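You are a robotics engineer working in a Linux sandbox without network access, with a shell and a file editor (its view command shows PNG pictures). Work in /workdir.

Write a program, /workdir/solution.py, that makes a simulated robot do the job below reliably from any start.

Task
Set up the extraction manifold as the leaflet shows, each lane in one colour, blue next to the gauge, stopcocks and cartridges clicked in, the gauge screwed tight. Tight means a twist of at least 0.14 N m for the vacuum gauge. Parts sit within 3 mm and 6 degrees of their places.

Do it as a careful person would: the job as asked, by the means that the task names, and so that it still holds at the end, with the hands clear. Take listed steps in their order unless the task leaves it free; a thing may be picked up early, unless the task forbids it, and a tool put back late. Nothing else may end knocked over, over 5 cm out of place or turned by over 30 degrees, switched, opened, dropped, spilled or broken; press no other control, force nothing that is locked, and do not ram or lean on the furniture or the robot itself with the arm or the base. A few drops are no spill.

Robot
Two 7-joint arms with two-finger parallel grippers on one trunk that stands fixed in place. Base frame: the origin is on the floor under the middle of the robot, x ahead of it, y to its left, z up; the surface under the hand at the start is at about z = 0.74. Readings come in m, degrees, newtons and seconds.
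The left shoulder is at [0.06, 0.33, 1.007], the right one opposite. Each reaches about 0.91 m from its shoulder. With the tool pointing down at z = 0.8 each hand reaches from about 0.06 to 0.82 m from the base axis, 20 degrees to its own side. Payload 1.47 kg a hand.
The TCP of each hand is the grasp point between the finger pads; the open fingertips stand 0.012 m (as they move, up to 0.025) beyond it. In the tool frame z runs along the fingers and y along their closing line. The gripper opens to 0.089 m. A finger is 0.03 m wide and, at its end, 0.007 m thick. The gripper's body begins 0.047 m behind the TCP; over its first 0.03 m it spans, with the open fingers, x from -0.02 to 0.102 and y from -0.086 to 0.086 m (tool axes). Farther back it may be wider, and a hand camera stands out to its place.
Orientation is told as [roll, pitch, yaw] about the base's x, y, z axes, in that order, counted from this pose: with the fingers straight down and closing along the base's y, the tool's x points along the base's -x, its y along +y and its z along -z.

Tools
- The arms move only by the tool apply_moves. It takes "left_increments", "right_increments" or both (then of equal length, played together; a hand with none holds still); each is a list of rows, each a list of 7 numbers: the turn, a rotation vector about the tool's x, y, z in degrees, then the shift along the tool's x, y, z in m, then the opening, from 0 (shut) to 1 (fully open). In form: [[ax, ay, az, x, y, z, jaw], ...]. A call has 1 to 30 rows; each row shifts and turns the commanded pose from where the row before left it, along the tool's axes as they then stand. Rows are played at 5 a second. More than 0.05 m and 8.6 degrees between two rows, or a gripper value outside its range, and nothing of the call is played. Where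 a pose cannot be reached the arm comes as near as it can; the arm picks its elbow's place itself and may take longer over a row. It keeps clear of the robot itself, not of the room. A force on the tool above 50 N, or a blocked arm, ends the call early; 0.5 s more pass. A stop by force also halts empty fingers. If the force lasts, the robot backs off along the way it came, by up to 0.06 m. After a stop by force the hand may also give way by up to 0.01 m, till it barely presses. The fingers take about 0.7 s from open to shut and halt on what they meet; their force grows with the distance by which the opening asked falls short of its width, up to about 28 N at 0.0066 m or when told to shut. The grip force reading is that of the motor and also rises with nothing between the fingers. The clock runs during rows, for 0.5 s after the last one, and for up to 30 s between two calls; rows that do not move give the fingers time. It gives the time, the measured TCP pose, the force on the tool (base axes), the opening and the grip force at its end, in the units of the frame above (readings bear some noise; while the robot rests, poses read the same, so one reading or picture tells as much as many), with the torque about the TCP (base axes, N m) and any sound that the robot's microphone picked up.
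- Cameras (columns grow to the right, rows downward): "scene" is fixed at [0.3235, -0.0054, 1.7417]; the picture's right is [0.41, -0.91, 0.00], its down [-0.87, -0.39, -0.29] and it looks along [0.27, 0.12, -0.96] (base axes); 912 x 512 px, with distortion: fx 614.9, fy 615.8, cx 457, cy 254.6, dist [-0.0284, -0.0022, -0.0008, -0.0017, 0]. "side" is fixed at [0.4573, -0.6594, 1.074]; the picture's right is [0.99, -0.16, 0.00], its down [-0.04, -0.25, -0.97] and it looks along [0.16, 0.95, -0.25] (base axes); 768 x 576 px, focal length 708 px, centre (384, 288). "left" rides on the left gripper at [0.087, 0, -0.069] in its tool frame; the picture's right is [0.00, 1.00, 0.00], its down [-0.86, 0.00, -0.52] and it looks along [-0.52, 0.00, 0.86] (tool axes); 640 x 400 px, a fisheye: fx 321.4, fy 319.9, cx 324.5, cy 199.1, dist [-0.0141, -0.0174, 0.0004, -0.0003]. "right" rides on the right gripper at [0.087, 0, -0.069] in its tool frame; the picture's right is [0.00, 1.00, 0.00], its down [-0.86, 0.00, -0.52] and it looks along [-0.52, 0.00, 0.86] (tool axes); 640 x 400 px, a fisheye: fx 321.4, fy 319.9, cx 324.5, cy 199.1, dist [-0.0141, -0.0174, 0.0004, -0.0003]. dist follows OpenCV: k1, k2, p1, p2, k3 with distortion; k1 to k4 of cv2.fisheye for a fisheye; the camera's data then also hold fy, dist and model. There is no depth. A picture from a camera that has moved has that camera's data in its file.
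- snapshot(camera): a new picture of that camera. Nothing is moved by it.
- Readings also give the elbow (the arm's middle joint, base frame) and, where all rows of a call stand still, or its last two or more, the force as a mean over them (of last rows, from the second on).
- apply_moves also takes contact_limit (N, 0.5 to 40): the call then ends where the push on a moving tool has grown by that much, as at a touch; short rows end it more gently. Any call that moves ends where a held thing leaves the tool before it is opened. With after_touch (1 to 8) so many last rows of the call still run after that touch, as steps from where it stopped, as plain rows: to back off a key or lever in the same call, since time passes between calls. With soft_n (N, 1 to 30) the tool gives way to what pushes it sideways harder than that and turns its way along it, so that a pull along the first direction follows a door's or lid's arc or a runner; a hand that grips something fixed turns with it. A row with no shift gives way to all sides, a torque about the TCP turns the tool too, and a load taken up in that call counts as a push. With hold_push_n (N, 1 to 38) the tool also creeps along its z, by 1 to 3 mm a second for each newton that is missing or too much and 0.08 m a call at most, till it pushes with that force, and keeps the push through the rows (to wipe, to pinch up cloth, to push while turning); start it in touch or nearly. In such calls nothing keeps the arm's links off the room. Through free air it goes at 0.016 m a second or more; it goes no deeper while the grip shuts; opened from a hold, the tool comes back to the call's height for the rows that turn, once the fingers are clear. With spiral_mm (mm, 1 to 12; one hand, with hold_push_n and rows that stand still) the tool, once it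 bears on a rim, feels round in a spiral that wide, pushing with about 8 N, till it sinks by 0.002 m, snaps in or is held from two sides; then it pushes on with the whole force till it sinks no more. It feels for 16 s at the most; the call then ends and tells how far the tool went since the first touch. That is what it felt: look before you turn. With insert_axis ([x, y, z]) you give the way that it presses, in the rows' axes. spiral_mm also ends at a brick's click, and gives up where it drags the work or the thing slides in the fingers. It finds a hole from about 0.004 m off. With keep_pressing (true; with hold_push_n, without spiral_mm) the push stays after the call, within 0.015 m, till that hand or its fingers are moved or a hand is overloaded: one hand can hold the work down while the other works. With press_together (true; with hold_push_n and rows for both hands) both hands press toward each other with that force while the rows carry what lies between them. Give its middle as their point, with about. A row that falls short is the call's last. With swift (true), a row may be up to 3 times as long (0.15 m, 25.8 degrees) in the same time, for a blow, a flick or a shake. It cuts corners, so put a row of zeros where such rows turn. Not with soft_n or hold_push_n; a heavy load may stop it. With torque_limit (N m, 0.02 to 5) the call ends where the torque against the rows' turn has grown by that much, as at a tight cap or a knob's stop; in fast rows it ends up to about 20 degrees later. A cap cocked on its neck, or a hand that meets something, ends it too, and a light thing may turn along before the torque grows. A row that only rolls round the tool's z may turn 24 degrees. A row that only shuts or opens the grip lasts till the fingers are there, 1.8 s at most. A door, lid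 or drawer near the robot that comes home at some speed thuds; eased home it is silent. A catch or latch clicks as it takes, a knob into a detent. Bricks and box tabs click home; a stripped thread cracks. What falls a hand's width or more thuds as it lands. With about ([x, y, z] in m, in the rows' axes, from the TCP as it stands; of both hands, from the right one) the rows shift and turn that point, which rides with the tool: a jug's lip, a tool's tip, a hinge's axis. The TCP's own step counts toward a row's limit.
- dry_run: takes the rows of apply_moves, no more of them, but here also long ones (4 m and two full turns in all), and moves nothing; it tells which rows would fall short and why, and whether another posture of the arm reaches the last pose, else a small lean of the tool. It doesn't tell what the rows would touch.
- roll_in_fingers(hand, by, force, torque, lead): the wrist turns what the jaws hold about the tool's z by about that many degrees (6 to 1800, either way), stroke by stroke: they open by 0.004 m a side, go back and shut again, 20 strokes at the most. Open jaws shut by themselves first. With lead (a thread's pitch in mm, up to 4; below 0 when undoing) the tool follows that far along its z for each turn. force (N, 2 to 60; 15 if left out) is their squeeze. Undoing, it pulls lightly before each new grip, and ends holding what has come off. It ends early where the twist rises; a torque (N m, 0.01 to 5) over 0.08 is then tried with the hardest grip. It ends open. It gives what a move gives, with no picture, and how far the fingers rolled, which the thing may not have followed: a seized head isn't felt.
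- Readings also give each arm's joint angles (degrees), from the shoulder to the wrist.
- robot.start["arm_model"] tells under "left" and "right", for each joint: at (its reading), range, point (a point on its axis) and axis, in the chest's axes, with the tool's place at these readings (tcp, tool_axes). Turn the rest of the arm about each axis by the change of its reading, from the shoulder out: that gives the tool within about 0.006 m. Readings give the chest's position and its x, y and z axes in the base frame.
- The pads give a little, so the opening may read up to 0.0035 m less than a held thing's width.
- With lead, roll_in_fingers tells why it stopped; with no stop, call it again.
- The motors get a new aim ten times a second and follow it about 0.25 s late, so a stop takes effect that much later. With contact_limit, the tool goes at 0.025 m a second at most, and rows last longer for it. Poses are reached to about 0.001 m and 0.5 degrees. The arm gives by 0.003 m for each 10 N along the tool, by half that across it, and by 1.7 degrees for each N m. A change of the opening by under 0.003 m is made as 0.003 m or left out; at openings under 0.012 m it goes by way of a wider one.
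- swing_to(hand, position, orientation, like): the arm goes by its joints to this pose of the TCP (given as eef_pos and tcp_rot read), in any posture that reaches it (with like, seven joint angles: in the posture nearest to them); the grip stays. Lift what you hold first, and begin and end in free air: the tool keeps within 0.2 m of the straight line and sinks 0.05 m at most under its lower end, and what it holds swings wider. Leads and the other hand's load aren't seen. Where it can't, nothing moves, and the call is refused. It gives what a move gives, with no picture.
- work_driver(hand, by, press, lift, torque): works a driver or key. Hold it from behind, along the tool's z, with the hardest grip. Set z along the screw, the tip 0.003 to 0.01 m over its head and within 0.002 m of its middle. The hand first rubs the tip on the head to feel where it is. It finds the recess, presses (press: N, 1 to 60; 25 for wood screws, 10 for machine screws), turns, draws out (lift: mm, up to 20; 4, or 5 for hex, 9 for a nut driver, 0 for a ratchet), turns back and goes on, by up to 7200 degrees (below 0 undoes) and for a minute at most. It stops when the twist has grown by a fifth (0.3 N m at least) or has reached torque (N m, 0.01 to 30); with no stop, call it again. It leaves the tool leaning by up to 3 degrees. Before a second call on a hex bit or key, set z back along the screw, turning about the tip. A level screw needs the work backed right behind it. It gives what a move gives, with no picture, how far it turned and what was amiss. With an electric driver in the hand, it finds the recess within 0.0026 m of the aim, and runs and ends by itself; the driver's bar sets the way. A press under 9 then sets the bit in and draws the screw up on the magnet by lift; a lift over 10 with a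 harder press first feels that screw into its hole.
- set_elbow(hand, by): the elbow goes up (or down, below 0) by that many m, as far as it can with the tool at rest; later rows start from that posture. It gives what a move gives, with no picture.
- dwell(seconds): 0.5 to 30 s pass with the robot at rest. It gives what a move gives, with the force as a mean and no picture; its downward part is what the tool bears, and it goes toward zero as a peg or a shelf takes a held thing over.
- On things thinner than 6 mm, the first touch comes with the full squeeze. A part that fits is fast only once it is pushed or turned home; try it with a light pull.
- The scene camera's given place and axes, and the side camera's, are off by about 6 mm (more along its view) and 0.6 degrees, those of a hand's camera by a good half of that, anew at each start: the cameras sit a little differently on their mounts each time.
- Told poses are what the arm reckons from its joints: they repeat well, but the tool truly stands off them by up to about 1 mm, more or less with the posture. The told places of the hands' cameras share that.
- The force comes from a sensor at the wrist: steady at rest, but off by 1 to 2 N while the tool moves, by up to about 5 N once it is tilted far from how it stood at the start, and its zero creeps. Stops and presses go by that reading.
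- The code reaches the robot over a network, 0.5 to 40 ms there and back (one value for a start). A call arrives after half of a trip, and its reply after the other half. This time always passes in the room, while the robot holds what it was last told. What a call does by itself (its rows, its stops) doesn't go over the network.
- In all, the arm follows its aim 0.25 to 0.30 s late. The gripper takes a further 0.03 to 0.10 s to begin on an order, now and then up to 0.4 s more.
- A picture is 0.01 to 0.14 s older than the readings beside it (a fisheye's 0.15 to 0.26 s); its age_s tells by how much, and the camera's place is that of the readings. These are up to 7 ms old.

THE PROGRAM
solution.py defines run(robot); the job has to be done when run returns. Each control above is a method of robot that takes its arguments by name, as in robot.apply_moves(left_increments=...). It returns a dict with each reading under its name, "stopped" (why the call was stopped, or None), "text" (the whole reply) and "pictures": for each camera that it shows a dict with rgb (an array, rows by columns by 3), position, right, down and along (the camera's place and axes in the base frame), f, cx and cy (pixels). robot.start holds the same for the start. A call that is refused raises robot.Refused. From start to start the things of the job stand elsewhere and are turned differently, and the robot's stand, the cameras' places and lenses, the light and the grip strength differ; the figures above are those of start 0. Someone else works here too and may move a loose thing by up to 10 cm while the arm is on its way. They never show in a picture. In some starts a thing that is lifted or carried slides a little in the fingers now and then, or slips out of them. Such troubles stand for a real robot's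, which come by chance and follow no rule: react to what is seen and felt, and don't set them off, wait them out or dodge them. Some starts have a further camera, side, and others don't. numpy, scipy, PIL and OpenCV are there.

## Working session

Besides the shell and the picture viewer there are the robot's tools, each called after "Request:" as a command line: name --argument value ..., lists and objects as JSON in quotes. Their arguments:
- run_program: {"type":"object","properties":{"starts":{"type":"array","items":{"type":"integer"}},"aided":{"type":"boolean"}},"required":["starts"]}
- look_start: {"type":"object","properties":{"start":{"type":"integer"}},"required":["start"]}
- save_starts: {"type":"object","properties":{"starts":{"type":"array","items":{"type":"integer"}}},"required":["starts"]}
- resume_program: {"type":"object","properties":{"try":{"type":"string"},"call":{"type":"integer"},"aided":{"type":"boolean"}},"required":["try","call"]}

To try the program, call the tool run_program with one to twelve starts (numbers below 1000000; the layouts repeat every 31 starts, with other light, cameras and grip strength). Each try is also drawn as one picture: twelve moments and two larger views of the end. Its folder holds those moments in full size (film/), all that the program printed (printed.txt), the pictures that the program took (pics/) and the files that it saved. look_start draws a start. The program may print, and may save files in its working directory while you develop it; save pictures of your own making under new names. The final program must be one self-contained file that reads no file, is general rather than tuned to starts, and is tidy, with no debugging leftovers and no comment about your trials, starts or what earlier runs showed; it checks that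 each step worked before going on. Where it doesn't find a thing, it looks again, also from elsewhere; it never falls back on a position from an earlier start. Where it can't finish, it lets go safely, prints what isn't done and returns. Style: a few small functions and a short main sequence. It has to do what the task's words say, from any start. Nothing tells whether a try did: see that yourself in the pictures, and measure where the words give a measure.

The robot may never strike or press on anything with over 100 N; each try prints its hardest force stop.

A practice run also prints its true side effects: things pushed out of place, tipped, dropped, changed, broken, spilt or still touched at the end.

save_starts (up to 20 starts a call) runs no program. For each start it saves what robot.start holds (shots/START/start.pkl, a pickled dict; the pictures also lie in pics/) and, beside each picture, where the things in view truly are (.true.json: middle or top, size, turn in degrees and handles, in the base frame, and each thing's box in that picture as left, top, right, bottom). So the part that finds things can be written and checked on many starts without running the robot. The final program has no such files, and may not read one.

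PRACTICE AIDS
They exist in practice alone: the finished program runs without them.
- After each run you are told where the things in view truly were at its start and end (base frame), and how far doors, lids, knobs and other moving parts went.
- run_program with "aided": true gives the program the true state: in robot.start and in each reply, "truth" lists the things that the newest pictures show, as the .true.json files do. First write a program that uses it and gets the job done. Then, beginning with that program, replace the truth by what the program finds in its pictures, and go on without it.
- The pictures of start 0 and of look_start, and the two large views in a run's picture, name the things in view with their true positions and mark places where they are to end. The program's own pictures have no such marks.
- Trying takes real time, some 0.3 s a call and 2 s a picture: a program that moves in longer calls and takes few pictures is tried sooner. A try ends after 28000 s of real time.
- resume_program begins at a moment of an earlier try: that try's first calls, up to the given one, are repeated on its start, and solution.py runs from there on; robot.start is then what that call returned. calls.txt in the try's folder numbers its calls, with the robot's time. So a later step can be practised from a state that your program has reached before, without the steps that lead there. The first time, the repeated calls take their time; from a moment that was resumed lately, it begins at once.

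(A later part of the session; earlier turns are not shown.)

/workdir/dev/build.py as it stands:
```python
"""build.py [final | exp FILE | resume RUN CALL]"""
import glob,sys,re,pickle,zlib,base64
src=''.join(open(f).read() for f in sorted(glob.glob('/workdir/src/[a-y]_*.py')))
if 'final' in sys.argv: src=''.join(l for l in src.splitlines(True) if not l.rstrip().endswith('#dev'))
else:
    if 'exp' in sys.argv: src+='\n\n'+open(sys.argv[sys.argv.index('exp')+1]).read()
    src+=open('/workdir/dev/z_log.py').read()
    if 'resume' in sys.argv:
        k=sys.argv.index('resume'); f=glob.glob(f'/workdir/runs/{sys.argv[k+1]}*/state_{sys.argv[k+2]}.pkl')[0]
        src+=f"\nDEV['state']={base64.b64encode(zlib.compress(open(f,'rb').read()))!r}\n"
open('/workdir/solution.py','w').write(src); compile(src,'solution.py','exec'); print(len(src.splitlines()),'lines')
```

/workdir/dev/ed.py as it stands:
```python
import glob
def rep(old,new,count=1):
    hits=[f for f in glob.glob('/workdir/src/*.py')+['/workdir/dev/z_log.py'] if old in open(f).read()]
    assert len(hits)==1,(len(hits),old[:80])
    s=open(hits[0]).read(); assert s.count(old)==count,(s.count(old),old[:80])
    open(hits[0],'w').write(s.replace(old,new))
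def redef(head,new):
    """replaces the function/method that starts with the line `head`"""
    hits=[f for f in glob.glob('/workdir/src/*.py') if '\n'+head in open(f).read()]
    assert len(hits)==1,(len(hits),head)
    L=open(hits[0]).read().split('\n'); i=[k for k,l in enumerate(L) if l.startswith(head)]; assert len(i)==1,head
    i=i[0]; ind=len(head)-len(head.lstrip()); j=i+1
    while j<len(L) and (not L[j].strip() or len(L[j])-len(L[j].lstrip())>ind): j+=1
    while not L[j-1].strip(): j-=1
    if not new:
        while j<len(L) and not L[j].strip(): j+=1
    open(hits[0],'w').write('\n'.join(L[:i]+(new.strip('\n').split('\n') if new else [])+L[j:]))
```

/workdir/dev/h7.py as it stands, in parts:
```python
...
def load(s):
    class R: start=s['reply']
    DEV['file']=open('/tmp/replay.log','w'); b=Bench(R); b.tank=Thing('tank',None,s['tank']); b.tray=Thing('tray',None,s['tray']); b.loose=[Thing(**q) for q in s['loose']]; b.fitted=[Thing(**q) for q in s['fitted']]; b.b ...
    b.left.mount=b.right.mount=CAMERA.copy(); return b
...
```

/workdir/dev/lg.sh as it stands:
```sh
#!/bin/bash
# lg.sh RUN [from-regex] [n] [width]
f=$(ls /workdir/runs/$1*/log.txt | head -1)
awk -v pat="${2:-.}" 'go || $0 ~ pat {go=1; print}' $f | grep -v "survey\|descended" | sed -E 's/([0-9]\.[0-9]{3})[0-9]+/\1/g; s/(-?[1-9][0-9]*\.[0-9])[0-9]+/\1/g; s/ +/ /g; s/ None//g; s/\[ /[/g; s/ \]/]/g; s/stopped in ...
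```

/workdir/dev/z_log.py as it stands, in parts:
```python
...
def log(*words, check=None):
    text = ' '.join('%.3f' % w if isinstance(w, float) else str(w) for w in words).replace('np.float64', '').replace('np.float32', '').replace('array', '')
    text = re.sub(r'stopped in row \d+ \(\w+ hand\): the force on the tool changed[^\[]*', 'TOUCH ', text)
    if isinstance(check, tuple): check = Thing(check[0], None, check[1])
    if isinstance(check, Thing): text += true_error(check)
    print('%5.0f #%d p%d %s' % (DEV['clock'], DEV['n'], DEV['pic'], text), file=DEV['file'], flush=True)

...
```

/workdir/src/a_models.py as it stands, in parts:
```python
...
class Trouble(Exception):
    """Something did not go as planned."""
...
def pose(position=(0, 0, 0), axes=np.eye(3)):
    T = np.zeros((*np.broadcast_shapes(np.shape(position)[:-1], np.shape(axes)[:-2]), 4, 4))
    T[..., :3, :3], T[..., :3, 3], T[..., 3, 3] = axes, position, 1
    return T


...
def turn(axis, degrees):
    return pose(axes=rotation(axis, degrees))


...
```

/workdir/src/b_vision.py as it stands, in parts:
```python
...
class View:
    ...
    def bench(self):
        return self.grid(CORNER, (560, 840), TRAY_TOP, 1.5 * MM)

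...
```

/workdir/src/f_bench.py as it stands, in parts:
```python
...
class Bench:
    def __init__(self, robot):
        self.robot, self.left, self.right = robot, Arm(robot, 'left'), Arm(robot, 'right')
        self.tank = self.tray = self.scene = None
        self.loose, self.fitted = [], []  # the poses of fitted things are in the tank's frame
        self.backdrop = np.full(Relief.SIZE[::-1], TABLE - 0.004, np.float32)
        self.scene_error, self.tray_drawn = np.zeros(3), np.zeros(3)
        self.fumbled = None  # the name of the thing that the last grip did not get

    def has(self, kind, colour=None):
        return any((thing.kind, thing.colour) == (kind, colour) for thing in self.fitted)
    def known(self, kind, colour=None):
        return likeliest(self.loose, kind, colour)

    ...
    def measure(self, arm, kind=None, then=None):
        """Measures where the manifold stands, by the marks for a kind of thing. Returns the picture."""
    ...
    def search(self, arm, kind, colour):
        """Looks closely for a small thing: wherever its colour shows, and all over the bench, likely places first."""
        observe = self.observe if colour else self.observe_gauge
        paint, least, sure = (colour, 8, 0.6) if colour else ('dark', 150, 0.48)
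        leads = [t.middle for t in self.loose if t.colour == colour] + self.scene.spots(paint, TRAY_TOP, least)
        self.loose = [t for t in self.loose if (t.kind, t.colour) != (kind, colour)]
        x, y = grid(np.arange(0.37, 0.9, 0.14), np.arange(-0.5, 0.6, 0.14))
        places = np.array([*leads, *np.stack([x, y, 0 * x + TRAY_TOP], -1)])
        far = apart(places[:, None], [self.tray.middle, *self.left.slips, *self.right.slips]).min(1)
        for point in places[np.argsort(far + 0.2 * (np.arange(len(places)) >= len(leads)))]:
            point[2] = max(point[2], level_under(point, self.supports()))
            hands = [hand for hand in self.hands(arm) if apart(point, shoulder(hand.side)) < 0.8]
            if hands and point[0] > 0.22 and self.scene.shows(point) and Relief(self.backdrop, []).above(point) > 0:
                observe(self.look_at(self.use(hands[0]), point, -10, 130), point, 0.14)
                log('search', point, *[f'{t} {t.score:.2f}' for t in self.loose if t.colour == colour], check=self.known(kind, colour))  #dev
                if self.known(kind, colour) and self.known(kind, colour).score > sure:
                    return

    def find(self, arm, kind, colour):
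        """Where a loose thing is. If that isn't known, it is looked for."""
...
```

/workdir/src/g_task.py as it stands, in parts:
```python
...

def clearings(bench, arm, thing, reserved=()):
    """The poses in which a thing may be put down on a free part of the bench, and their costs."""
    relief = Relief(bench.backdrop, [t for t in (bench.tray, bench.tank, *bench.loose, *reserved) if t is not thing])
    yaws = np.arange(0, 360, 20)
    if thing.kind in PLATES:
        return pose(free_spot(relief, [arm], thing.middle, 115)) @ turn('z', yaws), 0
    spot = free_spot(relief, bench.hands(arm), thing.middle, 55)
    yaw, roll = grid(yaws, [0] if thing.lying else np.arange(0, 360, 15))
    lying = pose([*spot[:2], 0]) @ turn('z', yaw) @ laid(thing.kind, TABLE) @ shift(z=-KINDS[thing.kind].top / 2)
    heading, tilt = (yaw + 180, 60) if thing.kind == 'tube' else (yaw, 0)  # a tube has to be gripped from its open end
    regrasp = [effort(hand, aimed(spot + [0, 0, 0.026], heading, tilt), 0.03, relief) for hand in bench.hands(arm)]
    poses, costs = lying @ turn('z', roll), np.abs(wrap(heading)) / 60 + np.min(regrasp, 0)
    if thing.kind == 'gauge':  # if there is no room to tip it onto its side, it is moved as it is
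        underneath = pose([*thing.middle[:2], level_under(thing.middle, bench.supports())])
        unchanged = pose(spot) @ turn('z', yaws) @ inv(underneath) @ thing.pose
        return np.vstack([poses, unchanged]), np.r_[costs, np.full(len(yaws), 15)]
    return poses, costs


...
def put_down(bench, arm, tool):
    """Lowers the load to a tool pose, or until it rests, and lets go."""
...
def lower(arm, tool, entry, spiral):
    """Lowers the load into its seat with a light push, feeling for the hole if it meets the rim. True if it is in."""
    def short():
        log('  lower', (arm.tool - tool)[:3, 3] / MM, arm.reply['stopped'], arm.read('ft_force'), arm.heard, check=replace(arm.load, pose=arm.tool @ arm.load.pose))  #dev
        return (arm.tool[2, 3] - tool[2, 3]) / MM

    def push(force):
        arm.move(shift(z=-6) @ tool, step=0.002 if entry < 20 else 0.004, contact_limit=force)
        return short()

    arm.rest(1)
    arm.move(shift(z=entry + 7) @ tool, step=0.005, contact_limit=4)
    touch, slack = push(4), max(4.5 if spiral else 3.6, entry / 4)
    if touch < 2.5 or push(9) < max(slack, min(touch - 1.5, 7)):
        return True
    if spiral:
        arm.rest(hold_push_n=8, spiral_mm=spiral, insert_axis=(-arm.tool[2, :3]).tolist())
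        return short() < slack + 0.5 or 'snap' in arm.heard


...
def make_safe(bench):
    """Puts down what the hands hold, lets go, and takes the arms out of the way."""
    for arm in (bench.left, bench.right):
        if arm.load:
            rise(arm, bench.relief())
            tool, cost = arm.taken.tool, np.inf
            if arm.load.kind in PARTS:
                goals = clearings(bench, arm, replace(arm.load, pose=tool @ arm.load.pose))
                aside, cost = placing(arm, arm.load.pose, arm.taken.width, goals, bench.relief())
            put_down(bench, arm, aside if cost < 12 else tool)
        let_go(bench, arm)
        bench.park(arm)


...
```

View /workdir/view/b.png

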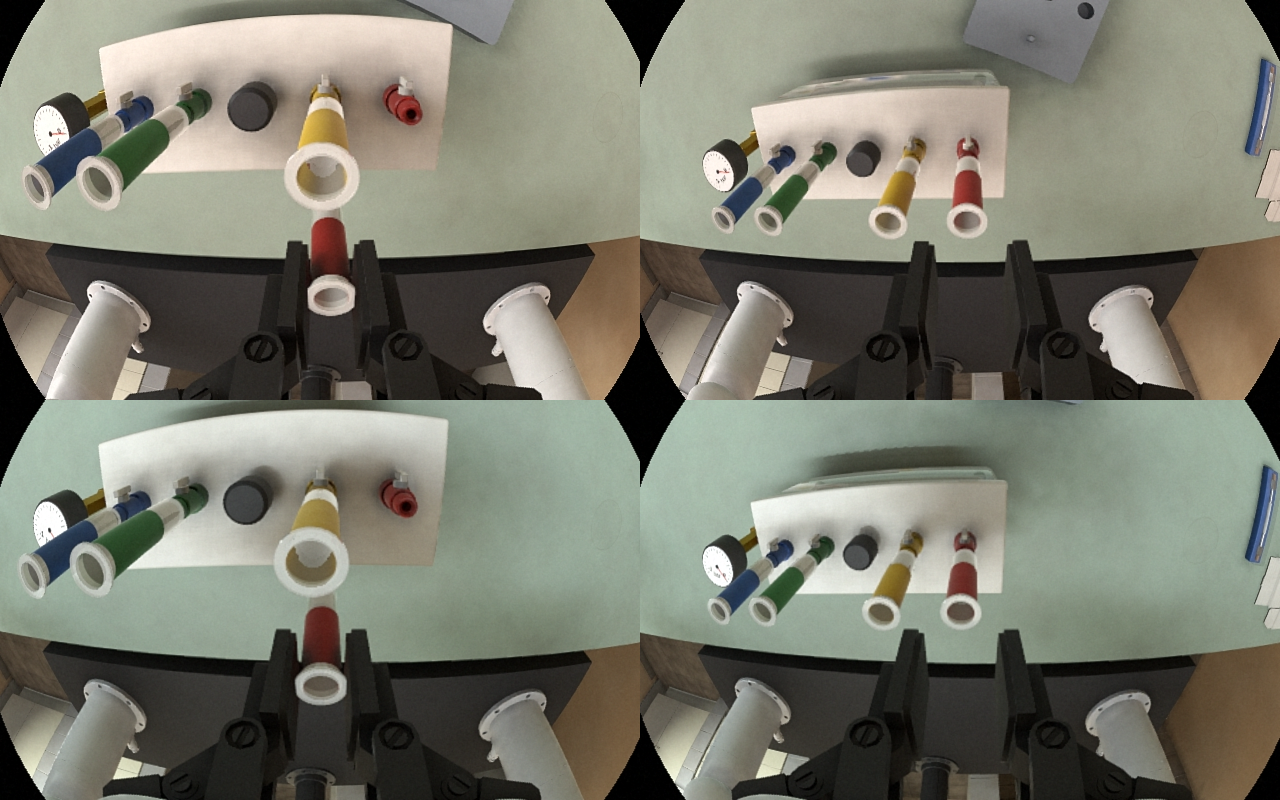

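```bash
cd /workdir/dev; cat > e9.py <<'EOF'
from ed import *
rep('''max(4.5 if spiral else 3.6, entry / 4)''','''max(4.5 if spiral else 0, entry / 4)''')
rep('''def clearings(bench, arm, thing, reserved=()):
    """The poses in which a thing may be put down on a free part of the bench, and their costs."""''',
'''def clearings(bench, arm, thing, reserved=(), slope=0):
    """The poses in which a thing may be put down on a free part of the bench, at a slope, and their costs."""''')
rep('''    poses, costs = lying @ turn('z', roll), np.abs''','''    poses, costs = lying @ turn('y', -slope) @ turn('z', roll), np.abs''')
rep('''                goals = clearings(bench, arm, replace(arm.load, pose=tool @ arm.load.pose))
''','''                part = replace(arm.load, pose=tool @ arm.load.pose)
                slope = 40 * (part.kind == 'cartridge' and part.upright)  # put back, it could lodge askew in its hole
                goals = clearings(bench, arm, part, slope=slope)
''')
rep('''            put_down(bench, arm, aside if cost < 12 else tool)
''','''            log('safe', cost)  #dev
            put_down(bench, arm, aside if cost < 12 else tool)
''')
rep('''        self.fumbled = None  # the name of the thing that the last grip did not get
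''','''        self.fumbled = None  # the name of the thing that the last grip did not get
        self.combed = Counter()  # how often the whole bench has been searched for each thing
''')
rep('''        for point in places[np.argsort(far + 0.2 * (np.arange(len(places)) >= len(leads)))]:
''','''        order = np.argsort(far + 0.2 * (np.arange(len(places)) >= len(leads)))
        for point in places[order if self.combed[kind, colour] < 3 else order[:4]]:
''')
rep('''                if self.known(kind, colour) and self.known(kind, colour).score > sure:
                    return
''','''                if self.known(kind, colour) and self.known(kind, colour).score > sure:
                    return
        self.combed[kind, colour] += 1
''')
EOF
python3 e9.py; cat > x_safe.py <<'EOF'
true_insert, SPOILT = insert, set()
def insert(bench, arm):
    if arm.load.kind == 'cartridge' and arm.load.pose[2, 2] < -0.7 and arm.load.colour not in SPOILT:
        SPOILT.add(arm.load.colour)
        bench.measure(arm, 'cartridge')
        raise Trouble('TEST')
    true_insert(bench, arm)
EOF
cd ..; for s in 141 143; do grep -E "===== the blue cartridge" runs/040_start$s/log.txt; done; python3 dev/build.py exp dev/x_safe.py resume 040_start141 $(grep -E "===== the blue cartridge" runs/040_start141/log.txt | head -1 | sed 's/.*#\([0-9]*\) .*/\1/')
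```

```text
  760 #416 p60 ===== the blue cartridge
  836 #466 p70 ===== the blue cartridge
1763 lines
```

Request:
resume_program --try "040_start141" --call 416 --aided true

```text
start 141: the program ran to its end; ended at 1098 s after 226 calls; force stops 0; side effects: none; picture: runs/042_start141/film.png
truly, at the start (base frame, m): manifold tank middle [0.63, 0.149, 0.795], turned 102.0 degrees; tube rack middle [0.416, 0.143, 0.778], turned -104.0 degrees; manifold lid middle [0.602, 0.393, 0.768], turned 176.0 degrees; red collection tube middle [0.698, -0.191, 0.78], turned 83.0 degrees; yellow collection tube middle [0.606, -0.179, 0.78], turned 83.0 degrees; green collection tube middle [0.743, -0.197, 0.78], turned 83.0 degrees; blue collection tube middle [0.652, -0.185, 0.78], turned 83.0 degrees; red stopcock middle [0.642, -0.068, 0.745], turned -173.0 degrees; red cartridge middle [0.657, -0.145, 0.781], turned 83.0 degrees; yellow stopcock middle [0.781, -0.009, 0.745], turned -143.0 degrees; yellow cartridge middle [0.703, -0.151, 0.781], turned 83.0 degrees; green stopcock middle [0.717, -0.004, 0.745], turned 15.0 degrees; green cartridge middle [0.611, -0.14, 0.781], turned 83.0 degrees; blue stopcock middle [0.613, -0.099, 0.77], turned -97.0 degrees; blue cartridge middle [0.748, -0.157, 0.781], turned 83.0 degrees; vacuum gauge middle [0.562, -0.133, 0.78], turned -97.0 degrees
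truly, at the end (base frame, m): manifold tank middle [0.374, 0.015, 0.795], turned 103.0 degrees; tube rack middle [0.379, -0.006, 0.788], turned 103.0 degrees; manifold lid middle [0.38, -0.008, 0.848], turned 103.0 degrees; red collection tube middle [0.394, -0.077, 0.788], turned 81.0 degrees; yellow collection tube middle [0.386, -0.04, 0.788], turned 81.0 degrees; green collection tube middle [0.371, 0.028, 0.788], turned 81.0 degrees; blue collection tube middle [0.363, 0.065, 0.788], turned 81.0 degrees; red stopcock middle [0.4, -0.078, 0.867], turned 104.0 degrees; red cartridge middle [0.396, -0.079, 0.91], turned 63.0 degrees; yellow stopcock middle [0.391, -0.041, 0.867], turned 103.0 degrees; yellow cartridge middle [0.388, -0.042, 0.91], turned -100.0 degrees; green stopcock middle [0.376, 0.027, 0.867], turned 103.0 degrees; green cartridge middle [0.372, 0.026, 0.91], turned 74.0 degrees; blue stopcock middle [0.367, 0.064, 0.867], turned 103.0 degrees; blue cartridge middle [0.364, 0.063, 0.91], turned 137.0 degrees; vacuum gauge middle [0.349, 0.125, 0.858], turned -76.0 degrees
Trouble: TEST.
Trouble: TEST.
Trouble: TEST.
Trouble: TEST.
The manifold is set up.
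```

```bash
cd /workdir; dev/lg.sh 042_start141 . 3000 130 | grep -E " safe |put down|hover|search|CRASH"; python3 dev/build.py final; awk 'length>120' solution.py | wc -l; grep -c -E " log\(|#dev|DEV" solution.py; cp solution.py backup/final_2350.py; cp -r src backup/src_2350; diff backup/final_2010.py solution.py | grep -c '^>'
```

```text
 763 #419 p1 hover blue cartridge 1.7 False ((0.843), ([-0.209, 0.311, 0.]),) [err [0.2 0.8 0.]]
 778 #430 p2 safe 2.0
 787 #434 p2 put down [0.372 -0.684 -2.1] [err [-0.2 0.3 0.8] tilt 51]
 808 #450 p6 hover blue cartridge 1.3 False ((0.799), ([-4.9, 1.4, 0.]),) [err [0.1 0.8 0.5] tilt 88]
 845 #473 p9 hover green cartridge 0.646 False ((0.701), ([-5.7, 3.0 , 0.]),) [err [0.5 1.1 0.]]
 859 #484 p10 safe 1.8
 868 #487 p10 put down [-0.168 -0.726 -2.6] [err [-0.2 -2. -0.2] tilt 55]
 888 #503 p14 hover green cartridge 1.5 False ((0.704), ([-4.5, 0.611, 0.]),) [err [-0.5 0.3 0.5] tilt 88]
 932 #530 p17 hover yellow cartridge 0.627 False ((0.833), ([-6.7, 2.8, 0.]),) [err [0.1 0.1 0.]]
 944 #539 p18 safe 2.1
 952 #541 p18 put down [-0.377 -0.29 -2.2] [err [-0.2 -1.7 -1.2] tilt 53]
 971 #557 p22 hover yellow cartridge 1.3 False ((0.863), ([-4.7, 1.8, 0.]),) [err [0.3 0.8 0.5] tilt 88]
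 1011 #584 p25 hover red cartridge 0.830 False ((0.746), ([-6.8, 3.0, 0.]),) [err [-0.3 -0. 0.]]
 1026 #595 p26 safe 1.8
 1037 #600 p26 put down [0.614 -0.948 -1.6] [err [-0.2 0. -0.2] tilt 52]
 1056 #616 p30 hover red cartridge 1.5 False ((0.870), ([-4.9, 1.4 , 0.]),) [err [-0.7 1.1 0.5] tilt 88]
1641 lines
0
0
11
```

Request:
run_program --starts '[154,155,156,157,159,160,161,162,163,164]'

```text
start 154: the program ran to its end; ended at 920 s after 516 calls; force stops 0; side effects: none; picture: runs/043_start154/film.png
truly, at the start (base frame, m): manifold tank middle [0.712, 0.183, 0.795], turned -103.0 degrees; tube rack middle [0.53, 0.21, 0.778], turned 151.0 degrees; manifold lid middle [0.514, 0.418, 0.768], turned 179.0 degrees; red collection tube middle [0.633, -0.087, 0.78], turned 103.0 degrees; yellow collection tube middle [0.543, -0.108, 0.78], turned 103.0 degrees; green collection tube middle [0.678, -0.077, 0.78], turned 103.0 degrees; blue collection tube middle [0.588, -0.098, 0.78], turned 103.0 degrees; red stopcock middle [0.566, -0.021, 0.77], turned -77.0 degrees; red cartridge middle [0.579, -0.059, 0.781], turned 103.0 degrees; yellow stopcock middle [0.782, 0.003, 0.745], turned 32.0 degrees; yellow cartridge middle [0.624, -0.048, 0.781], turned 103.0 degrees; green stopcock middle [0.601, 0.022, 0.745], turned 84.0 degrees; green cartridge middle [0.707, -0.196, 0.748], turned 2.0 degrees; blue stopcock middle [0.521, -0.031, 0.77], turned -77.0 degrees; blue cartridge middle [0.812, -0.189, 0.748], turned 45.0 degrees; vacuum gauge middle [0.485, -0.081, 0.78], turned -77.0 degrees
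truly, at the end (base frame, m): manifold tank middle [0.416, 0.081, 0.795], turned -101.0 degrees; tube rack middle [0.422, 0.105, 0.788], turned -101.0 degrees; manifold lid middle [0.421, 0.104, 0.848], turned -101.0 degrees; red collection tube middle [0.437, 0.177, 0.788], turned 32.0 degrees; yellow collection tube middle [0.429, 0.14, 0.788], turned 48.0 degrees; green collection tube middle [0.415, 0.07, 0.788], turned 75.0 degrees; blue collection tube middle [0.408, 0.033, 0.788], turned 99.0 degrees; red stopcock middle [0.431, 0.176, 0.867], turned -101.0 degrees; red cartridge middle [0.434, 0.176, 0.91], turned 86.0 degrees; yellow stopcock middle [0.424, 0.139, 0.867], turned -99.0 degrees; yellow cartridge middle [0.427, 0.138, 0.91], turned 101.0 degrees; green stopcock middle [0.41, 0.07, 0.867], turned -99.0 degrees; green cartridge middle [0.414, 0.07, 0.91], turned 179.0 degrees; blue stopcock middle [0.403, 0.033, 0.867], turned -100.0 degrees; blue cartridge middle [0.406, 0.032, 0.91], turned -22.0 degrees; vacuum gauge middle [0.393, -0.03, 0.858], turned -81.0 degrees
The manifold is set up.

start 155: the program ran to its end; ended at 964 s after 548 calls; force stops 0; side effects: none; picture: runs/043_start155/film.png
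truly, at the start (base frame, m): manifold tank middle [0.683, 0.221, 0.795], turned -73.0 degrees; tube rack middle [0.44, 0.191, 0.778], turned 114.0 degrees; manifold lid middle [0.688, 0.467, 0.768], turned 28.0 degrees; red collection tube middle [0.685, -0.082, 0.78], turned 90.0 degrees; yellow collection tube middle [0.593, -0.083, 0.78], turned 90.0 degrees; green collection tube middle [0.731, -0.082, 0.78], turned 90.0 degrees; blue collection tube middle [0.639, -0.083, 0.78], turned 90.0 degrees; red stopcock middle [0.635, -0.003, 0.77], turned -90.0 degrees; red cartridge middle [0.639, -0.043, 0.781], turned 90.0 degrees; yellow stopcock middle [0.727, -0.002, 0.77], turned -90.0 degrees; yellow cartridge middle [0.581, -0.154, 0.748], turned 67.0 degrees; green stopcock middle [0.676, 0.032, 0.745], turned 114.0 degrees; green cartridge middle [0.593, -0.043, 0.781], turned 90.0 degrees; blue stopcock middle [0.553, 0.049, 0.745], turned 129.0 degrees; blue cartridge middle [0.64, -0.158, 0.748], turned -104.0 degrees; vacuum gauge middle [0.543, -0.044, 0.78], turned -90.0 degrees
truly, at the end (base frame, m): manifold tank middle [0.368, -0.014, 0.795], turned -71.0 degrees; tube rack middle [0.359, 0.007, 0.788], turned -71.0 degrees; manifold lid middle [0.361, 0.007, 0.848], turned -71.0 degrees; red collection tube middle [0.335, 0.077, 0.788], turned 84.0 degrees; yellow collection tube middle [0.347, 0.04, 0.788], turned 105.0 degrees; green collection tube middle [0.37, -0.026, 0.788], turned -178.0 degrees; blue collection tube middle [0.382, -0.063, 0.788], turned 93.0 degrees; red stopcock middle [0.334, 0.075, 0.867], turned -71.0 degrees; red cartridge middle [0.338, 0.077, 0.91], turned -170.0 degrees; yellow stopcock middle [0.346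, 0.039, 0.867], turned -70.0 degrees; yellow cartridge middle [0.35, 0.041, 0.91], turned 15.0 degrees; green stopcock middle [0.368, -0.027, 0.867], turned -71.0 degrees; green cartridge middle [0.372, -0.025, 0.91], turned 18.0 degrees; blue stopcock middle [0.38, -0.063, 0.867], turned -72.0 degrees; blue cartridge middle [0.384, -0.062, 0.91], turned 123.0 degrees; vacuum gauge middle [0.403, -0.121, 0.858], turned 147.0 degrees
Trouble: the rack has slid in the fingers.
Trouble: the rack slipped out of the fingers.
The manifold is set up.

start 156: the program ran to its end; ended at 901 s after 513 calls; force stops 0; side effects: none; picture: runs/043_start156/film.png
truly, at the start (base frame, m): manifold tank middle [0.702, 0.179, 0.795], turned -75.0 degrees; tube rack middle [0.467, 0.127, 0.778], turned 15.0 degrees; manifold lid middle [0.481, 0.324, 0.768], turned -179.0 degrees; red collection tube middle [0.705, -0.074, 0.78], turned 92.0 degrees; yellow collection tube middle [0.613, -0.076, 0.78], turned 92.0 degrees; green collection tube middle [0.751, -0.072, 0.78], turned 92.0 degrees; blue collection tube middle [0.659, -0.075, 0.78], turned 92.0 degrees; red stopcock middle [0.653, 0.005, 0.77], turned -88.0 degrees; red cartridge middle [0.658, -0.035, 0.781], turned 92.0 degrees; yellow stopcock middle [0.745, 0.008, 0.77], turned -88.0 degrees; yellow cartridge middle [0.704, -0.034, 0.781], turned 92.0 degrees; green stopcock middle [0.699, 0.006, 0.77], turned -88.0 degrees; green cartridge middle [0.56, -0.138, 0.748], turned 143.0 degrees; blue stopcock middle [0.593, 0.033, 0.746], turned -122.0 degrees; blue cartridge middle [0.718, -0.128, 0.748], turned -2.0 degrees; vacuum gauge middle [0.562, -0.038, 0.78], turned -88.0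 degrees
truly, at the end (base frame, m): manifold tank middle [0.363, -0.014, 0.795], turned -75.0 degrees; tube rack middle [0.357, 0.01, 0.788], turned -75.0 degrees; manifold lid middle [0.358, 0.009, 0.848], turned -75.0 degrees; red collection tube middle [0.339, 0.08, 0.788], turned 123.0 degrees; yellow collection tube middle [0.349, 0.045, 0.788], turned 48.0 degrees; green collection tube middle [0.366, -0.023, 0.788], turned -180.0 degrees; blue collection tube middle [0.375, -0.061, 0.788], turned 90.0 degrees; red stopcock middle [0.336, 0.079, 0.867], turned -76.0 degrees; red cartridge middle [0.34, 0.08, 0.91], turned 65.0 degrees; yellow stopcock middle [0.346, 0.042, 0.867], turned -72.0 degrees; yellow cartridge middle [0.35, 0.043, 0.91], turned -101.0 degrees; green stopcock middle [0.364, -0.026, 0.867], turned -75.0 degrees; green cartridge middle [0.367, -0.025, 0.91], turned 160.0 degrees; blue stopcock middle [0.373, -0.063, 0.867], turned -77.0 degrees; blue cartridge middle [0.377, -0.062, 0.91], turned -41.0 degrees; vacuum gauge middle [0.392, -0.123, 0.858], turned -139.0 degrees
The manifold is set up.

start 157: the program ran to its end; ended at 963 s after 532 calls; force stops 0; side effects: none; picture: runs/043_start157/film.png
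truly, at the start (base frame, m): manifold tank middle [0.653, 0.203, 0.795], turned -81.0 degrees; tube rack middle [0.415, 0.213, 0.778], turned 41.0 degrees; manifold lid middle [0.628, 0.455, 0.768], turned -2.0 degrees; red collection tube middle [0.688, -0.085, 0.78], turned 90.0 degrees; yellow collection tube middle [0.596, -0.085, 0.78], turned 90.0 degrees; green collection tube middle [0.734, -0.085, 0.78], turned 90.0 degrees; blue collection tube middle [0.642, -0.085, 0.78], turned 90.0 degrees; red stopcock middle [0.638, -0.005, 0.77], turned -90.0 degrees; red cartridge middle [0.642, -0.045, 0.781], turned 90.0 degrees; yellow stopcock middle [0.725, 0.031, 0.745], turned 129.0 degrees; yellow cartridge middle [0.607, -0.164, 0.748], turned -158.0 degrees; green stopcock middle [0.677, 0.03, 0.745], turned 81.0 degrees; green cartridge middle [0.596, -0.045, 0.781], turned 90.0 degrees; blue stopcock middle [0.596, 0.046, 0.745], turned -141.0 degrees; blue cartridge middle [0.734, -0.045, 0.781], turned 90.0 degrees; vacuum gauge middle [0.546, -0.045, 0.78], turned -90.0 degrees
truly, at the end (base frame, m): manifold tank middle [0.365, 0.027, 0.795], turned -80.0 degrees; tube rack middle [0.362, 0.049, 0.788], turned -80.0 degrees; manifold lid middle [0.361, 0.05, 0.848], turned -80.0 degrees; red collection tube middle [0.349, 0.121, 0.788], turned 171.0 degrees; yellow collection tube middle [0.356, 0.084, 0.788], turned 86.0 degrees; green collection tube middle [0.368, 0.015, 0.788], turned 134.0 degrees; blue collection tube middle [0.375, -0.022, 0.788], turned 84.0 degrees; red stopcock middle [0.345, 0.122, 0.867], turned -82.0 degrees; red cartridge middle [0.349, 0.123, 0.91], turned 58.0 degrees; yellow stopcock middle [0.352, 0.084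, 0.867], turned -81.0 degrees; yellow cartridge middle [0.355, 0.085, 0.91], turned -9.0 degrees; green stopcock middle [0.363, 0.015, 0.867], turned -80.0 degrees; green cartridge middle [0.367, 0.016, 0.91], turned 59.0 degrees; blue stopcock middle [0.37, -0.022, 0.867], turned -80.0 degrees; blue cartridge middle [0.374, -0.021, 0.91], turned 104.0 degrees; vacuum gauge middle [0.384, -0.084, 0.858], turned -102.0 degrees
Trouble: the rack slipped out of the fingers.
The manifold is set up.

start 159: the program ran to its end; ended at 910 s after 518 calls; force stops 0; side effects: none; picture: runs/043_start159/film.png
truly, at the start (base frame, m): manifold tank middle [0.663, 0.127, 0.795], turned -90.0 degrees; tube rack middle [0.431, 0.113, 0.778], turned 145.0 degrees; manifold lid middle [0.586, 0.416, 0.768], turned -31.0 degrees; red collection tube middle [0.688, -0.135, 0.78], turned 90.0 degrees; yellow collection tube middle [0.596, -0.135, 0.78], turned 90.0 degrees; green collection tube middle [0.734, -0.135, 0.78], turned 90.0 degrees; blue collection tube middle [0.642, -0.135, 0.78], turned 90.0 degrees; red stopcock middle [0.645, -0.169, 0.746], turned -39.0 degrees; red cartridge middle [0.642, -0.095, 0.781], turned 90.0 degrees; yellow stopcock middle [0.748, -0.016, 0.745], turned -102.0 degrees; yellow cartridge middle [0.69, -0.184, 0.748], turned -110.0 degrees; green stopcock middle [0.684, -0.055, 0.77], turned -90.0 degrees; green cartridge middle [0.487, -0.201, 0.748], turned -82.0 degrees; blue stopcock middle [0.598, -0.01, 0.745], turned -98.0 degrees; blue cartridge middle [0.734, -0.095, 0.781], turned 90.0 degrees; vacuum gauge middle [0.546, -0.095, 0.78], turned -90.0 degrees
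truly, at the end (base frame, m): manifold tank middle [0.39, -0.001, 0.795], turned -89.0 degrees; tube rack middle [0.388, 0.022, 0.788], turned -89.0 degrees; manifold lid middle [0.39, 0.023, 0.848], turned -89.0 degrees; red collection tube middle [0.387, 0.094, 0.788], turned 61.0 degrees; yellow collection tube middle [0.388, 0.056, 0.788], turned 16.0 degrees; green collection tube middle [0.388, -0.014, 0.788], turned 106.0 degrees; blue collection tube middle [0.388, -0.051, 0.788], turned 75.0 degrees; red stopcock middle [0.385, 0.096, 0.867], turned -88.0 degrees; red cartridge middle [0.389, 0.097, 0.91], turned 53.0 degrees; yellow stopcock middle [0.386, 0.058, 0.867], turned -89.0 degrees; yellow cartridge middle [0.39, 0.058, 0.91], turned -36.0 degrees; green stopcock middle [0.387, -0.012, 0.867], turned -90.0 degrees; green cartridge middle [0.391, -0.012, 0.91], turned 161.0 degrees; blue stopcock middle [0.388, -0.05, 0.867], turned -89.0 degrees; blue cartridge middle [0.392, -0.049, 0.911], turned 97.0 degrees; vacuum gauge middle [0.392, -0.114, 0.858], turned -127.0 degrees
The manifold is set up.

start 160: the program ran to its end; ended at 855 s after 488 calls; force stops 0; side effects: none; picture: runs/043_start160/film.png
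truly, at the start (base frame, m): manifold tank middle [0.702, 0.178, 0.795], turned -74.0 degrees; tube rack middle [0.504, 0.232, 0.778], turned 131.0 degrees; manifold lid middle [0.516, 0.417, 0.768], turned 8.0 degrees; red collection tube middle [0.68, -0.075, 0.78], turned 93.0 degrees; yellow collection tube middle [0.588, -0.08, 0.78], turned 93.0 degrees; green collection tube middle [0.725, -0.072, 0.78], turned 93.0 degrees; blue collection tube middle [0.634, -0.077, 0.78], turned 93.0 degrees; red stopcock middle [0.625, 0.002, 0.77], turned -87.0 degrees; red cartridge middle [0.631, -0.037, 0.781], turned 93.0 degrees; yellow stopcock middle [0.717, 0.008, 0.77], turned -87.0 degrees; yellow cartridge middle [0.677, -0.035, 0.781], turned 93.0 degrees; green stopcock middle [0.671, 0.005, 0.77], turned -87.0 degrees; green cartridge middle [0.584, -0.141, 0.748], turned -153.0 degrees; blue stopcock middle [0.579, 0.0, 0.77], turned -87.0 degrees; blue cartridge middle [0.806, -0.078, 0.748], turned -23.0 degrees; vacuum gauge middle [0.535, -0.043, 0.78], turned -87.0 degrees
truly, at the end (base frame, m): manifold tank middle [0.366, -0.013, 0.795], turned -73.0 degrees; tube rack middle [0.361, 0.008, 0.788], turned -73.0 degrees; manifold lid middle [0.36, 0.009, 0.848], turned -73.0 degrees; red collection tube middle [0.34, 0.078, 0.788], turned 81.0 degrees; yellow collection tube middle [0.35, 0.042, 0.788], turned 50.0 degrees; green collection tube middle [0.37, -0.025, 0.788], turned -176.0 degrees; blue collection tube middle [0.381, -0.062, 0.788], turned -100.0 degrees; red stopcock middle [0.336, 0.078, 0.867], turned -73.0 degrees; red cartridge middle [0.34, 0.079, 0.91], turned 29.0 degrees; yellow stopcock middle [0.347, 0.041, 0.867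], turned -73.0 degrees; yellow cartridge middle [0.35, 0.042, 0.91], turned 138.0 degrees; green stopcock middle [0.367, -0.026, 0.867], turned -75.0 degrees; green cartridge middle [0.37, -0.025, 0.91], turned 154.0 degrees; blue stopcock middle [0.378, -0.062, 0.867], turned -74.0 degrees; blue cartridge middle [0.381, -0.061, 0.91], turned -15.0 degrees; vacuum gauge middle [0.399, -0.121, 0.858], turned -91.0 degrees
The manifold is set up.

start 161: the program ran to its end; ended at 954 s after 533 calls; force stops 0; side effects: none; picture: runs/043_start161/film.png
truly, at the start (base frame, m): manifold tank middle [0.663, 0.127, 0.795], turned -90.0 degrees; tube rack middle [0.496, 0.175, 0.778], turned 166.0 degrees; manifold lid middle [0.606, 0.329, 0.768], turned 8.0 degrees; red collection tube middle [0.688, -0.135, 0.78], turned 90.0 degrees; yellow collection tube middle [0.596, -0.135, 0.78], turned 90.0 degrees; green collection tube middle [0.734, -0.135, 0.78], turned 90.0 degrees; blue collection tube middle [0.642, -0.135, 0.78], turned 90.0 degrees; red stopcock middle [0.638, -0.055, 0.77], turned -90.0 degrees; red cartridge middle [0.554, -0.203, 0.748], turned -45.0 degrees; yellow stopcock middle [0.714, -0.017, 0.745], turned -175.0 degrees; yellow cartridge middle [0.688, -0.095, 0.781], turned 90.0 degrees; green stopcock middle [0.684, -0.055, 0.77], turned -90.0 degrees; green cartridge middle [0.596, -0.095, 0.781], turned 90.0 degrees; blue stopcock middle [0.576, -0.006, 0.746], turned 63.0 degrees; blue cartridge middle [0.773, -0.075, 0.748], turned -98.0 degrees; vacuum gauge middle [0.546, -0.095, 0.78], turned -90.0 degrees
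truly, at the end (base frame, m): manifold tank middle [0.406, -0.001, 0.795], turned -88.0 degrees; tube rack middle [0.404, 0.023, 0.788], turned -88.0 degrees; manifold lid middle [0.405, 0.022, 0.848], turned -88.0 degrees; red collection tube middle [0.402, 0.096, 0.788], turned 64.0 degrees; yellow collection tube middle [0.403, 0.059, 0.788], turned 78.0 degrees; green collection tube middle [0.405, -0.012, 0.788], turned -179.0 degrees; blue collection tube middle [0.407, -0.05, 0.788], turned 31.0 degrees; red stopcock middle [0.399, 0.094, 0.867], turned -87.0 degrees; red cartridge middle [0.402, 0.095, 0.91], turned 178.0 degrees; yellow stopcock middle [0.4, 0.057, 0.867], turned -88.0 degrees; yellow cartridge middle [0.404, 0.057, 0.91], turned 74.0 degrees; green stopcock middle [0.402, -0.013, 0.867], turned -90.0 degrees; green cartridge middle [0.406, -0.013, 0.91], turned 53.0 degrees; blue stopcock middle [0.404, -0.051, 0.867], turned -88.0 degrees; blue cartridge middle [0.407, -0.051, 0.91], turned 162.0 degrees; vacuum gauge middle [0.41, -0.114, 0.858], turned -95.0 degrees
The manifold is set up.

start 162: the program ran to its end; ended at 928 s after 527 calls; force stops 0; side effects: none; picture: runs/043_start162/film.png
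truly, at the start (base frame, m): manifold tank middle [0.543, 0.121, 0.795], turned 14.0 degrees; tube rack middle [0.422, -0.028, 0.778], turned 4.0 degrees; manifold lid middle [0.634, 0.295, 0.768], turned 6.0 degrees; red collection tube middle [0.688, -0.185, 0.78], turned 90.0 degrees; yellow collection tube middle [0.596, -0.185, 0.78], turned 90.0 degrees; green collection tube middle [0.734, -0.185, 0.78], turned 90.0 degrees; blue collection tube middle [0.642, -0.185, 0.78], turned 90.0 degrees; red stopcock middle [0.657, -0.066, 0.745], turned 10.0 degrees; red cartridge middle [0.642, -0.145, 0.781], turned 90.0 degrees; yellow stopcock middle [0.769, -0.091, 0.746], turned 167.0 degrees; yellow cartridge middle [0.611, -0.246, 0.748], turned -34.0 degrees; green stopcock middle [0.76, -0.062, 0.745], turned -128.0 degrees; green cartridge middle [0.596, -0.145, 0.781], turned 90.0 degrees; blue stopcock middle [0.592, -0.051, 0.745], turned -59.0 degrees; blue cartridge middle [0.737, -0.246, 0.748], turned 38.0 degrees; vacuum gauge middle [0.546, -0.145, 0.78], turned -90.0 degrees
truly, at the end (base frame, m): manifold tank middle [0.382, -0.044, 0.795], turned 12.0 degrees; tube rack middle [0.361, -0.049, 0.788], turned 11.0 degrees; manifold lid middle [0.36, -0.048, 0.848], turned 12.0 degrees; red collection tube middle [0.289, -0.063, 0.788], turned 86.0 degrees; yellow collection tube middle [0.326, -0.055, 0.788], turned -164.0 degrees; green collection tube middle [0.395, -0.042, 0.788], turned 161.0 degrees; blue collection tube middle [0.432, -0.035, 0.788], turned 176.0 degrees; red stopcock middle [0.291, -0.074, 0.866], turned -153.0 degrees; red cartridge middle [0.628, -0.157, 0.781], turned 92.0 degrees; yellow stopcock middle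 [0.327, -0.059, 0.867], turned 11.0 degrees; yellow cartridge middle [0.611, -0.246, 0.748], turned -34.0 degrees; green stopcock middle [0.395, -0.044, 0.867], turned 11.0 degrees; green cartridge middle [0.583, -0.159, 0.781], turned 92.0 degrees; blue stopcock middle [0.432, -0.037, 0.867], turned 11.0 degrees; blue cartridge middle [0.737, -0.246, 0.748], turned 38.0 degrees; vacuum gauge middle [0.493, -0.021, 0.858], turned -10.0 degrees
Trouble: the fingers met something on their way to the yellow stopcock.
Trouble: the red stopcock does not stand in its port.
Trouble: the red stopcock does not stand in its port.
Trouble: the red stopcock does not stand in its port.
Trouble: the red stopcock does not stand in its port.
Trouble: the red stopcock does not stand in its port.
Trouble: the red stopcock does not stand in its port.
Trouble: the red stopcock does not stand in its port.
Gave up. Not fitted: the red stopcock, the blue cartridge, the green cartridge, the yellow cartridge, the red cartridge

start 163: the program ran to its end; ended at 856 s after 487 calls; force stops 0; side effects: none; picture: runs/043_start163/film.png
truly, at the start (base frame, m): manifold tank middle [0.719, 0.148, 0.795], turned 108.0 degrees; tube rack middle [0.556, 0.212, 0.778], turned -74.0 degrees; manifold lid middle [0.705, 0.414, 0.768], turned -173.0 degrees; red collection tube middle [0.685, -0.128, 0.78], turned 86.0 degrees; yellow collection tube middle [0.593, -0.121, 0.78], turned 86.0 degrees; green collection tube middle [0.731, -0.132, 0.78], turned 86.0 degrees; blue collection tube middle [0.639, -0.125, 0.78], turned 86.0 degrees; red stopcock middle [0.641, -0.045, 0.77], turned -94.0 degrees; red cartridge middle [0.642, -0.085, 0.781], turned 86.0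 degrees; yellow stopcock middle [0.784, -0.088, 0.745], turned 139.0 degrees; yellow cartridge middle [0.818, -0.14, 0.748], turned -132.0 degrees; green stopcock middle [0.687, -0.048, 0.77], turned -94.0 degrees; green cartridge middle [0.588, -0.234, 0.748], turned 74.0 degrees; blue stopcock middle [0.595, -0.041, 0.77], turned -94.0 degrees; blue cartridge middle [0.734, -0.092, 0.781], turned 86.0 degrees; vacuum gauge middle [0.546, -0.078, 0.78], turned -94.0 degrees
truly, at the end (base frame, m): manifold tank middle [0.413, 0.12, 0.795], turned 108.0 degrees; tube rack middle [0.419, 0.098, 0.788], turned 108.0 degrees; manifold lid middle [0.42, 0.099, 0.848], turned 108.0 degrees; red collection tube middle [0.442, 0.028, 0.788], turned 43.0 degrees; yellow collection tube middle [0.429, 0.064, 0.788], turned 58.0 degrees; green collection tube middle [0.407, 0.131, 0.788], turned 134.0 degrees; blue collection tube middle [0.395, 0.168, 0.788], turned 89.0 degrees; red stopcock middle [0.447, 0.031, 0.867], turned 108.0 degrees; red cartridge middle [0.444, 0.031, 0.91], turned 65.0 degrees; yellow stopcock middle [0.435, 0.067, 0.867], turned 109.0 degrees; yellow cartridge middle [0.431, 0.066, 0.91], turned -71.0 degrees; green stopcock middle [0.413, 0.134, 0.867], turned 109.0 degrees; green cartridge middle [0.409, 0.133, 0.91], turned -31.0 degrees; blue stopcock middle [0.401, 0.17, 0.867], turned 108.0 degrees; blue cartridge middle [0.398, 0.169, 0.91], turned 101.0 degrees; vacuum gauge middle [0.377, 0.228, 0.858], turned -97.0 degrees
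The manifold is set up.

start 164: the program ran to its end; ended at 1169 s after 680 calls; force stops 0; side effects: none; picture: runs/043_start164/film.png
truly, at the start (base frame, m): manifold tank middle [0.723, 0.246, 0.795], turned -97.0 degrees; tube rack middle [0.477, 0.224, 0.778], turned -148.0 degrees; manifold lid middle [0.548, 0.456, 0.768], turned -100.0 degrees; red collection tube middle [0.688, -0.035, 0.78], turned 90.0 degrees; yellow collection tube middle [0.596, -0.035, 0.78], turned 90.0 degrees; green collection tube middle [0.734, -0.035, 0.78], turned 90.0 degrees; blue collection tube middle [0.642, -0.035, 0.78], turned 90.0 degrees; red stopcock middle [0.695, -0.124, 0.751], turned -112.0 degrees; red cartridge middle [0.665, -0.126, 0.748], turned -120.0 degrees; yellow stopcock middle [0.775, 0.062, 0.745], turned 27.0 degrees; yellow cartridge middle [0.688, 0.005, 0.781], turned 90.0 degrees; green stopcock middle [0.684, 0.045, 0.77], turned -90.0 degrees; green cartridge middle [0.575, -0.103, 0.748], turned 106.0 degrees; blue stopcock middle [0.592, 0.045, 0.77], turned -90.0 degrees; blue cartridge middle [0.872, -0.101, 0.748], turned 152.0 degrees; vacuum gauge middle [0.546, 0.005, 0.78], turned -90.0 degrees
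truly, at the end (base frame, m): manifold tank middle [0.432, -0.016, 0.795], turned -96.0 degrees; tube rack middle [0.434, 0.007, 0.788], turned -96.0 degrees; manifold lid middle [0.435, 0.008, 0.848], turned -96.0 degrees; red collection tube middle [0.441, 0.08, 0.788], turned 101.0 degrees; yellow collection tube middle [0.437, 0.042, 0.788], turned 35.0 degrees; green collection tube middle [0.43, -0.028, 0.788], turned 10.0 degrees; blue collection tube middle [0.426, -0.065, 0.788], turned 105.0 degrees; red stopcock middle [0.438, 0.081, 0.867], turned -95.0 degrees; red cartridge middle [0.441, 0.081, 0.91], turned -168.0 degrees; yellow stopcock middle [0.435, 0.043, 0.867], turned -95.0 degrees; yellow cartridge middle [0.438, 0.043, 0.91], turned 64.0 degrees; green stopcock middle [0.427, -0.026, 0.867], turned -96.0 degrees; green cartridge middle [0.431, -0.027, 0.91], turned 158.0 degrees; blue stopcock middle [0.424, -0.064, 0.867], turned -95.0 degrees; blue cartridge middle [0.427, -0.065, 0.91], turned 116.0 degrees; vacuum gauge middle [0.42, -0.128, 0.858], turned -117.0 degrees
Trouble: the fingers met something on their way to the yellow stopcock.
The manifold is set up.
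```

```bash
cd /workdir; python3 - <<'EOF'
import glob,os,cv2,json,numpy as np
d='runs/043_start162'
fs=sorted(glob.glob(d+'/pics/*_right.png')+glob.glob(d+'/pics/*_left.png'),key=lambda f:int(os.path.basename(f).split('_')[0]))
P=np.array([0.289,-0.064,0.867]); out=[]
for f in fs[-16:]:
    j=json.load(open(f[:-4]+'.json')); R=np.array([j['right'],j['down'],j['along']]); p=R@(P-np.array(j['position']))
    if np.linalg.norm(p)<0.3 and p[2]>0.6*np.linalg.norm(p):
        r=np.hypot(p[0],p[1]); t=np.arctan2(r,p[2]); u=int(321*t*p[0]/r+324); v=int(320*t*p[1]/r+199)
        im=cv2.copyMakeBorder(cv2.imread(f),200,200,200,200,0)[v+140:v+260,u+140:u+260]
        im=cv2.resize(im,(256,256),interpolation=cv2.INTER_CUBIC); cv2.putText(im,os.path.basename(f)[:-4],(4,18),0,0.6,(0,255,255),2); out.append(im)
out+=[0*out[0]]*(-len(out)%6)
cv2.imwrite('view/a.png',np.vstack([np.hstack(out[i:i+6]) for i in range(0,len(out),6)]))
# tank(x,y,yaw), rack, lid, tubes r y g b, stopcocks r y g b (x,y,yaw), cartridges r y g b, gauge -- in mm, as printed
D={154:((416,81,-101),(422,105),(421,104),[(437,177),(429,140),(415,70),(408,33)],[(431,176,-101),(424,139,-99),(410,70,-99),(403,33,-100)],[(434,176),(427,138),(414,70),(406,32)],(393,-30)),
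155:((368,-14,-71),(359,7),(361,7),[(335,77),(347,40),(370,-26),(382,-63)],[(334,75,-71),(346,39,-70),(368,-27,-71),(380,-63,-72)],[(338,77),(350,41),(372,-25),(384,-62)],(403,-121)),
156:((363,-14,-75),(357,10),(358,9),[(339,80),(349,45),(366,-23),(375,-61)],[(336,79,-76),(346,42,-72),(364,-26,-75),(373,-63,-77)],[(340,80),(350,43),(367,-25),(377,-62)],(392,-123)),
157:((365,27,-80),(362,49),(361,50),[(349,121),(356,84),(368,15),(375,-22)],[(345,122,-82),(352,84,-81),(363,15,-80),(370,-22,-80)],[(349,123),(355,85),(367,16),(374,-21)],(384,-84)),
159:((390,-1,-89),(388,22),(390,23),[(387,94),(388,56),(388,-14),(388,-51)],[(385,96,-88),(386,58,-89),(387,-12,-90),(388,-50,-89)],[(389,97),(390,58),(391,-12),(392,-49)],(392,-114)),
160:((366,-13,-73),(361,8),(360,9),[(340,78),(350,42),(370,-25),(381,-62)],[(336,78,-73),(347,41,-73),(367,-26,-75),(378,-62,-74)],[(340,79),(350,42),(370,-25),(381,-61)],(399,-121)),
161:((406,-1,-88),(404,23),(405,22),[(402,96),(403,59),(405,-12),(407,-50)],[(399,94,-87),(400,57,-88),(402,-13,-90),(404,-51,-88)],[(402,95),(404,57),(406,-13),(407,-51)],(410,-114)),
163:((413,120,108),(419,98),(420,99),[(442,28),(429,64),(407,131),(395,168)],[(447,31,108),(435,67,109),(413,134,109),(401,170,108)],[(444,31),(431,66),(409,133),(398,169)],(377,228)),
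164:((432,-16,-96),(434,7),(435,8),[(441,80),(437,42),(430,-28),(426,-65)],[(438,81,-95),(435,43,-95),(427,-26,-96),(424,-64,-95)],[(441,81),(438,43),(431,-27),(427,-65)],(420,-128))}
L=[-73,-35,35,73]
for s,(t,rack,lid,tu,st,ca,g) in D.items():
    a=np.radians(t[2]); x=np.array([np.cos(a),np.sin(a)]); y=np.array([-x[1],x[0]]); o=np.array(t[:2])-23*x; n=np.linalg.norm
    print(s,'rack %.1f lid %.1f gauge %.1f'%(n(rack-o),n(lid-o),n(g-o-137*x)),'tubes %.1f'%max(n(p-np.array(rack)-l*x) for p,l in zip(tu,L)),
      'stopcocks %.1f mm %d deg'%(max(n(p[:2]-np.array(lid)-l*x+3.35*y) for p,l in zip(st,L)),max(abs(p[2]-t[2]) for p in st)),'cartridges %.1f'%max(n(p-np.array(lid)-l*x) for p,l in zip(ca,L)))
EOF
```

```text
154 rack 2.1 lid 0.7 gauge 1.5 tubes 1.1 stopcocks 1.1 mm 2 deg cartridges 1.1
155 rack 1.7 lid 0.9 gauge 2.3 tubes 1.2 stopcocks 1.6 mm 1 deg cartridges 1.2
156 rack 1.8 lid 1.2 gauge 1.2 tubes 1.6 stopcocks 0.9 mm 3 deg cartridges 1.1
157 rack 1.2 lid 0.3 gauge 1.5 tubes 0.9 stopcocks 0.8 mm 2 deg cartridges 1.3
159 rack 1.6 lid 1.1 gauge 1.0 tubes 1.3 stopcocks 0.4 mm 1 deg cartridges 1.2
160 rack 2.0 lid 0.7 gauge 1.1 tubes 1.4 stopcocks 0.7 mm 2 deg cartridges 1.4
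161 rack 1.6 lid 0.2 gauge 0.9 tubes 1.0 stopcocks 0.9 mm 2 deg cartridges 0.5
163 rack 1.1 lid 0.9 gauge 0.9 tubes 1.6 stopcocks 1.3 mm 1 deg cartridges 2.0
164 rack 0.4 lid 1.3 gauge 1.4 tubes 0.7 stopcocks 1.3 mm 1 deg cartridges 1.7
```

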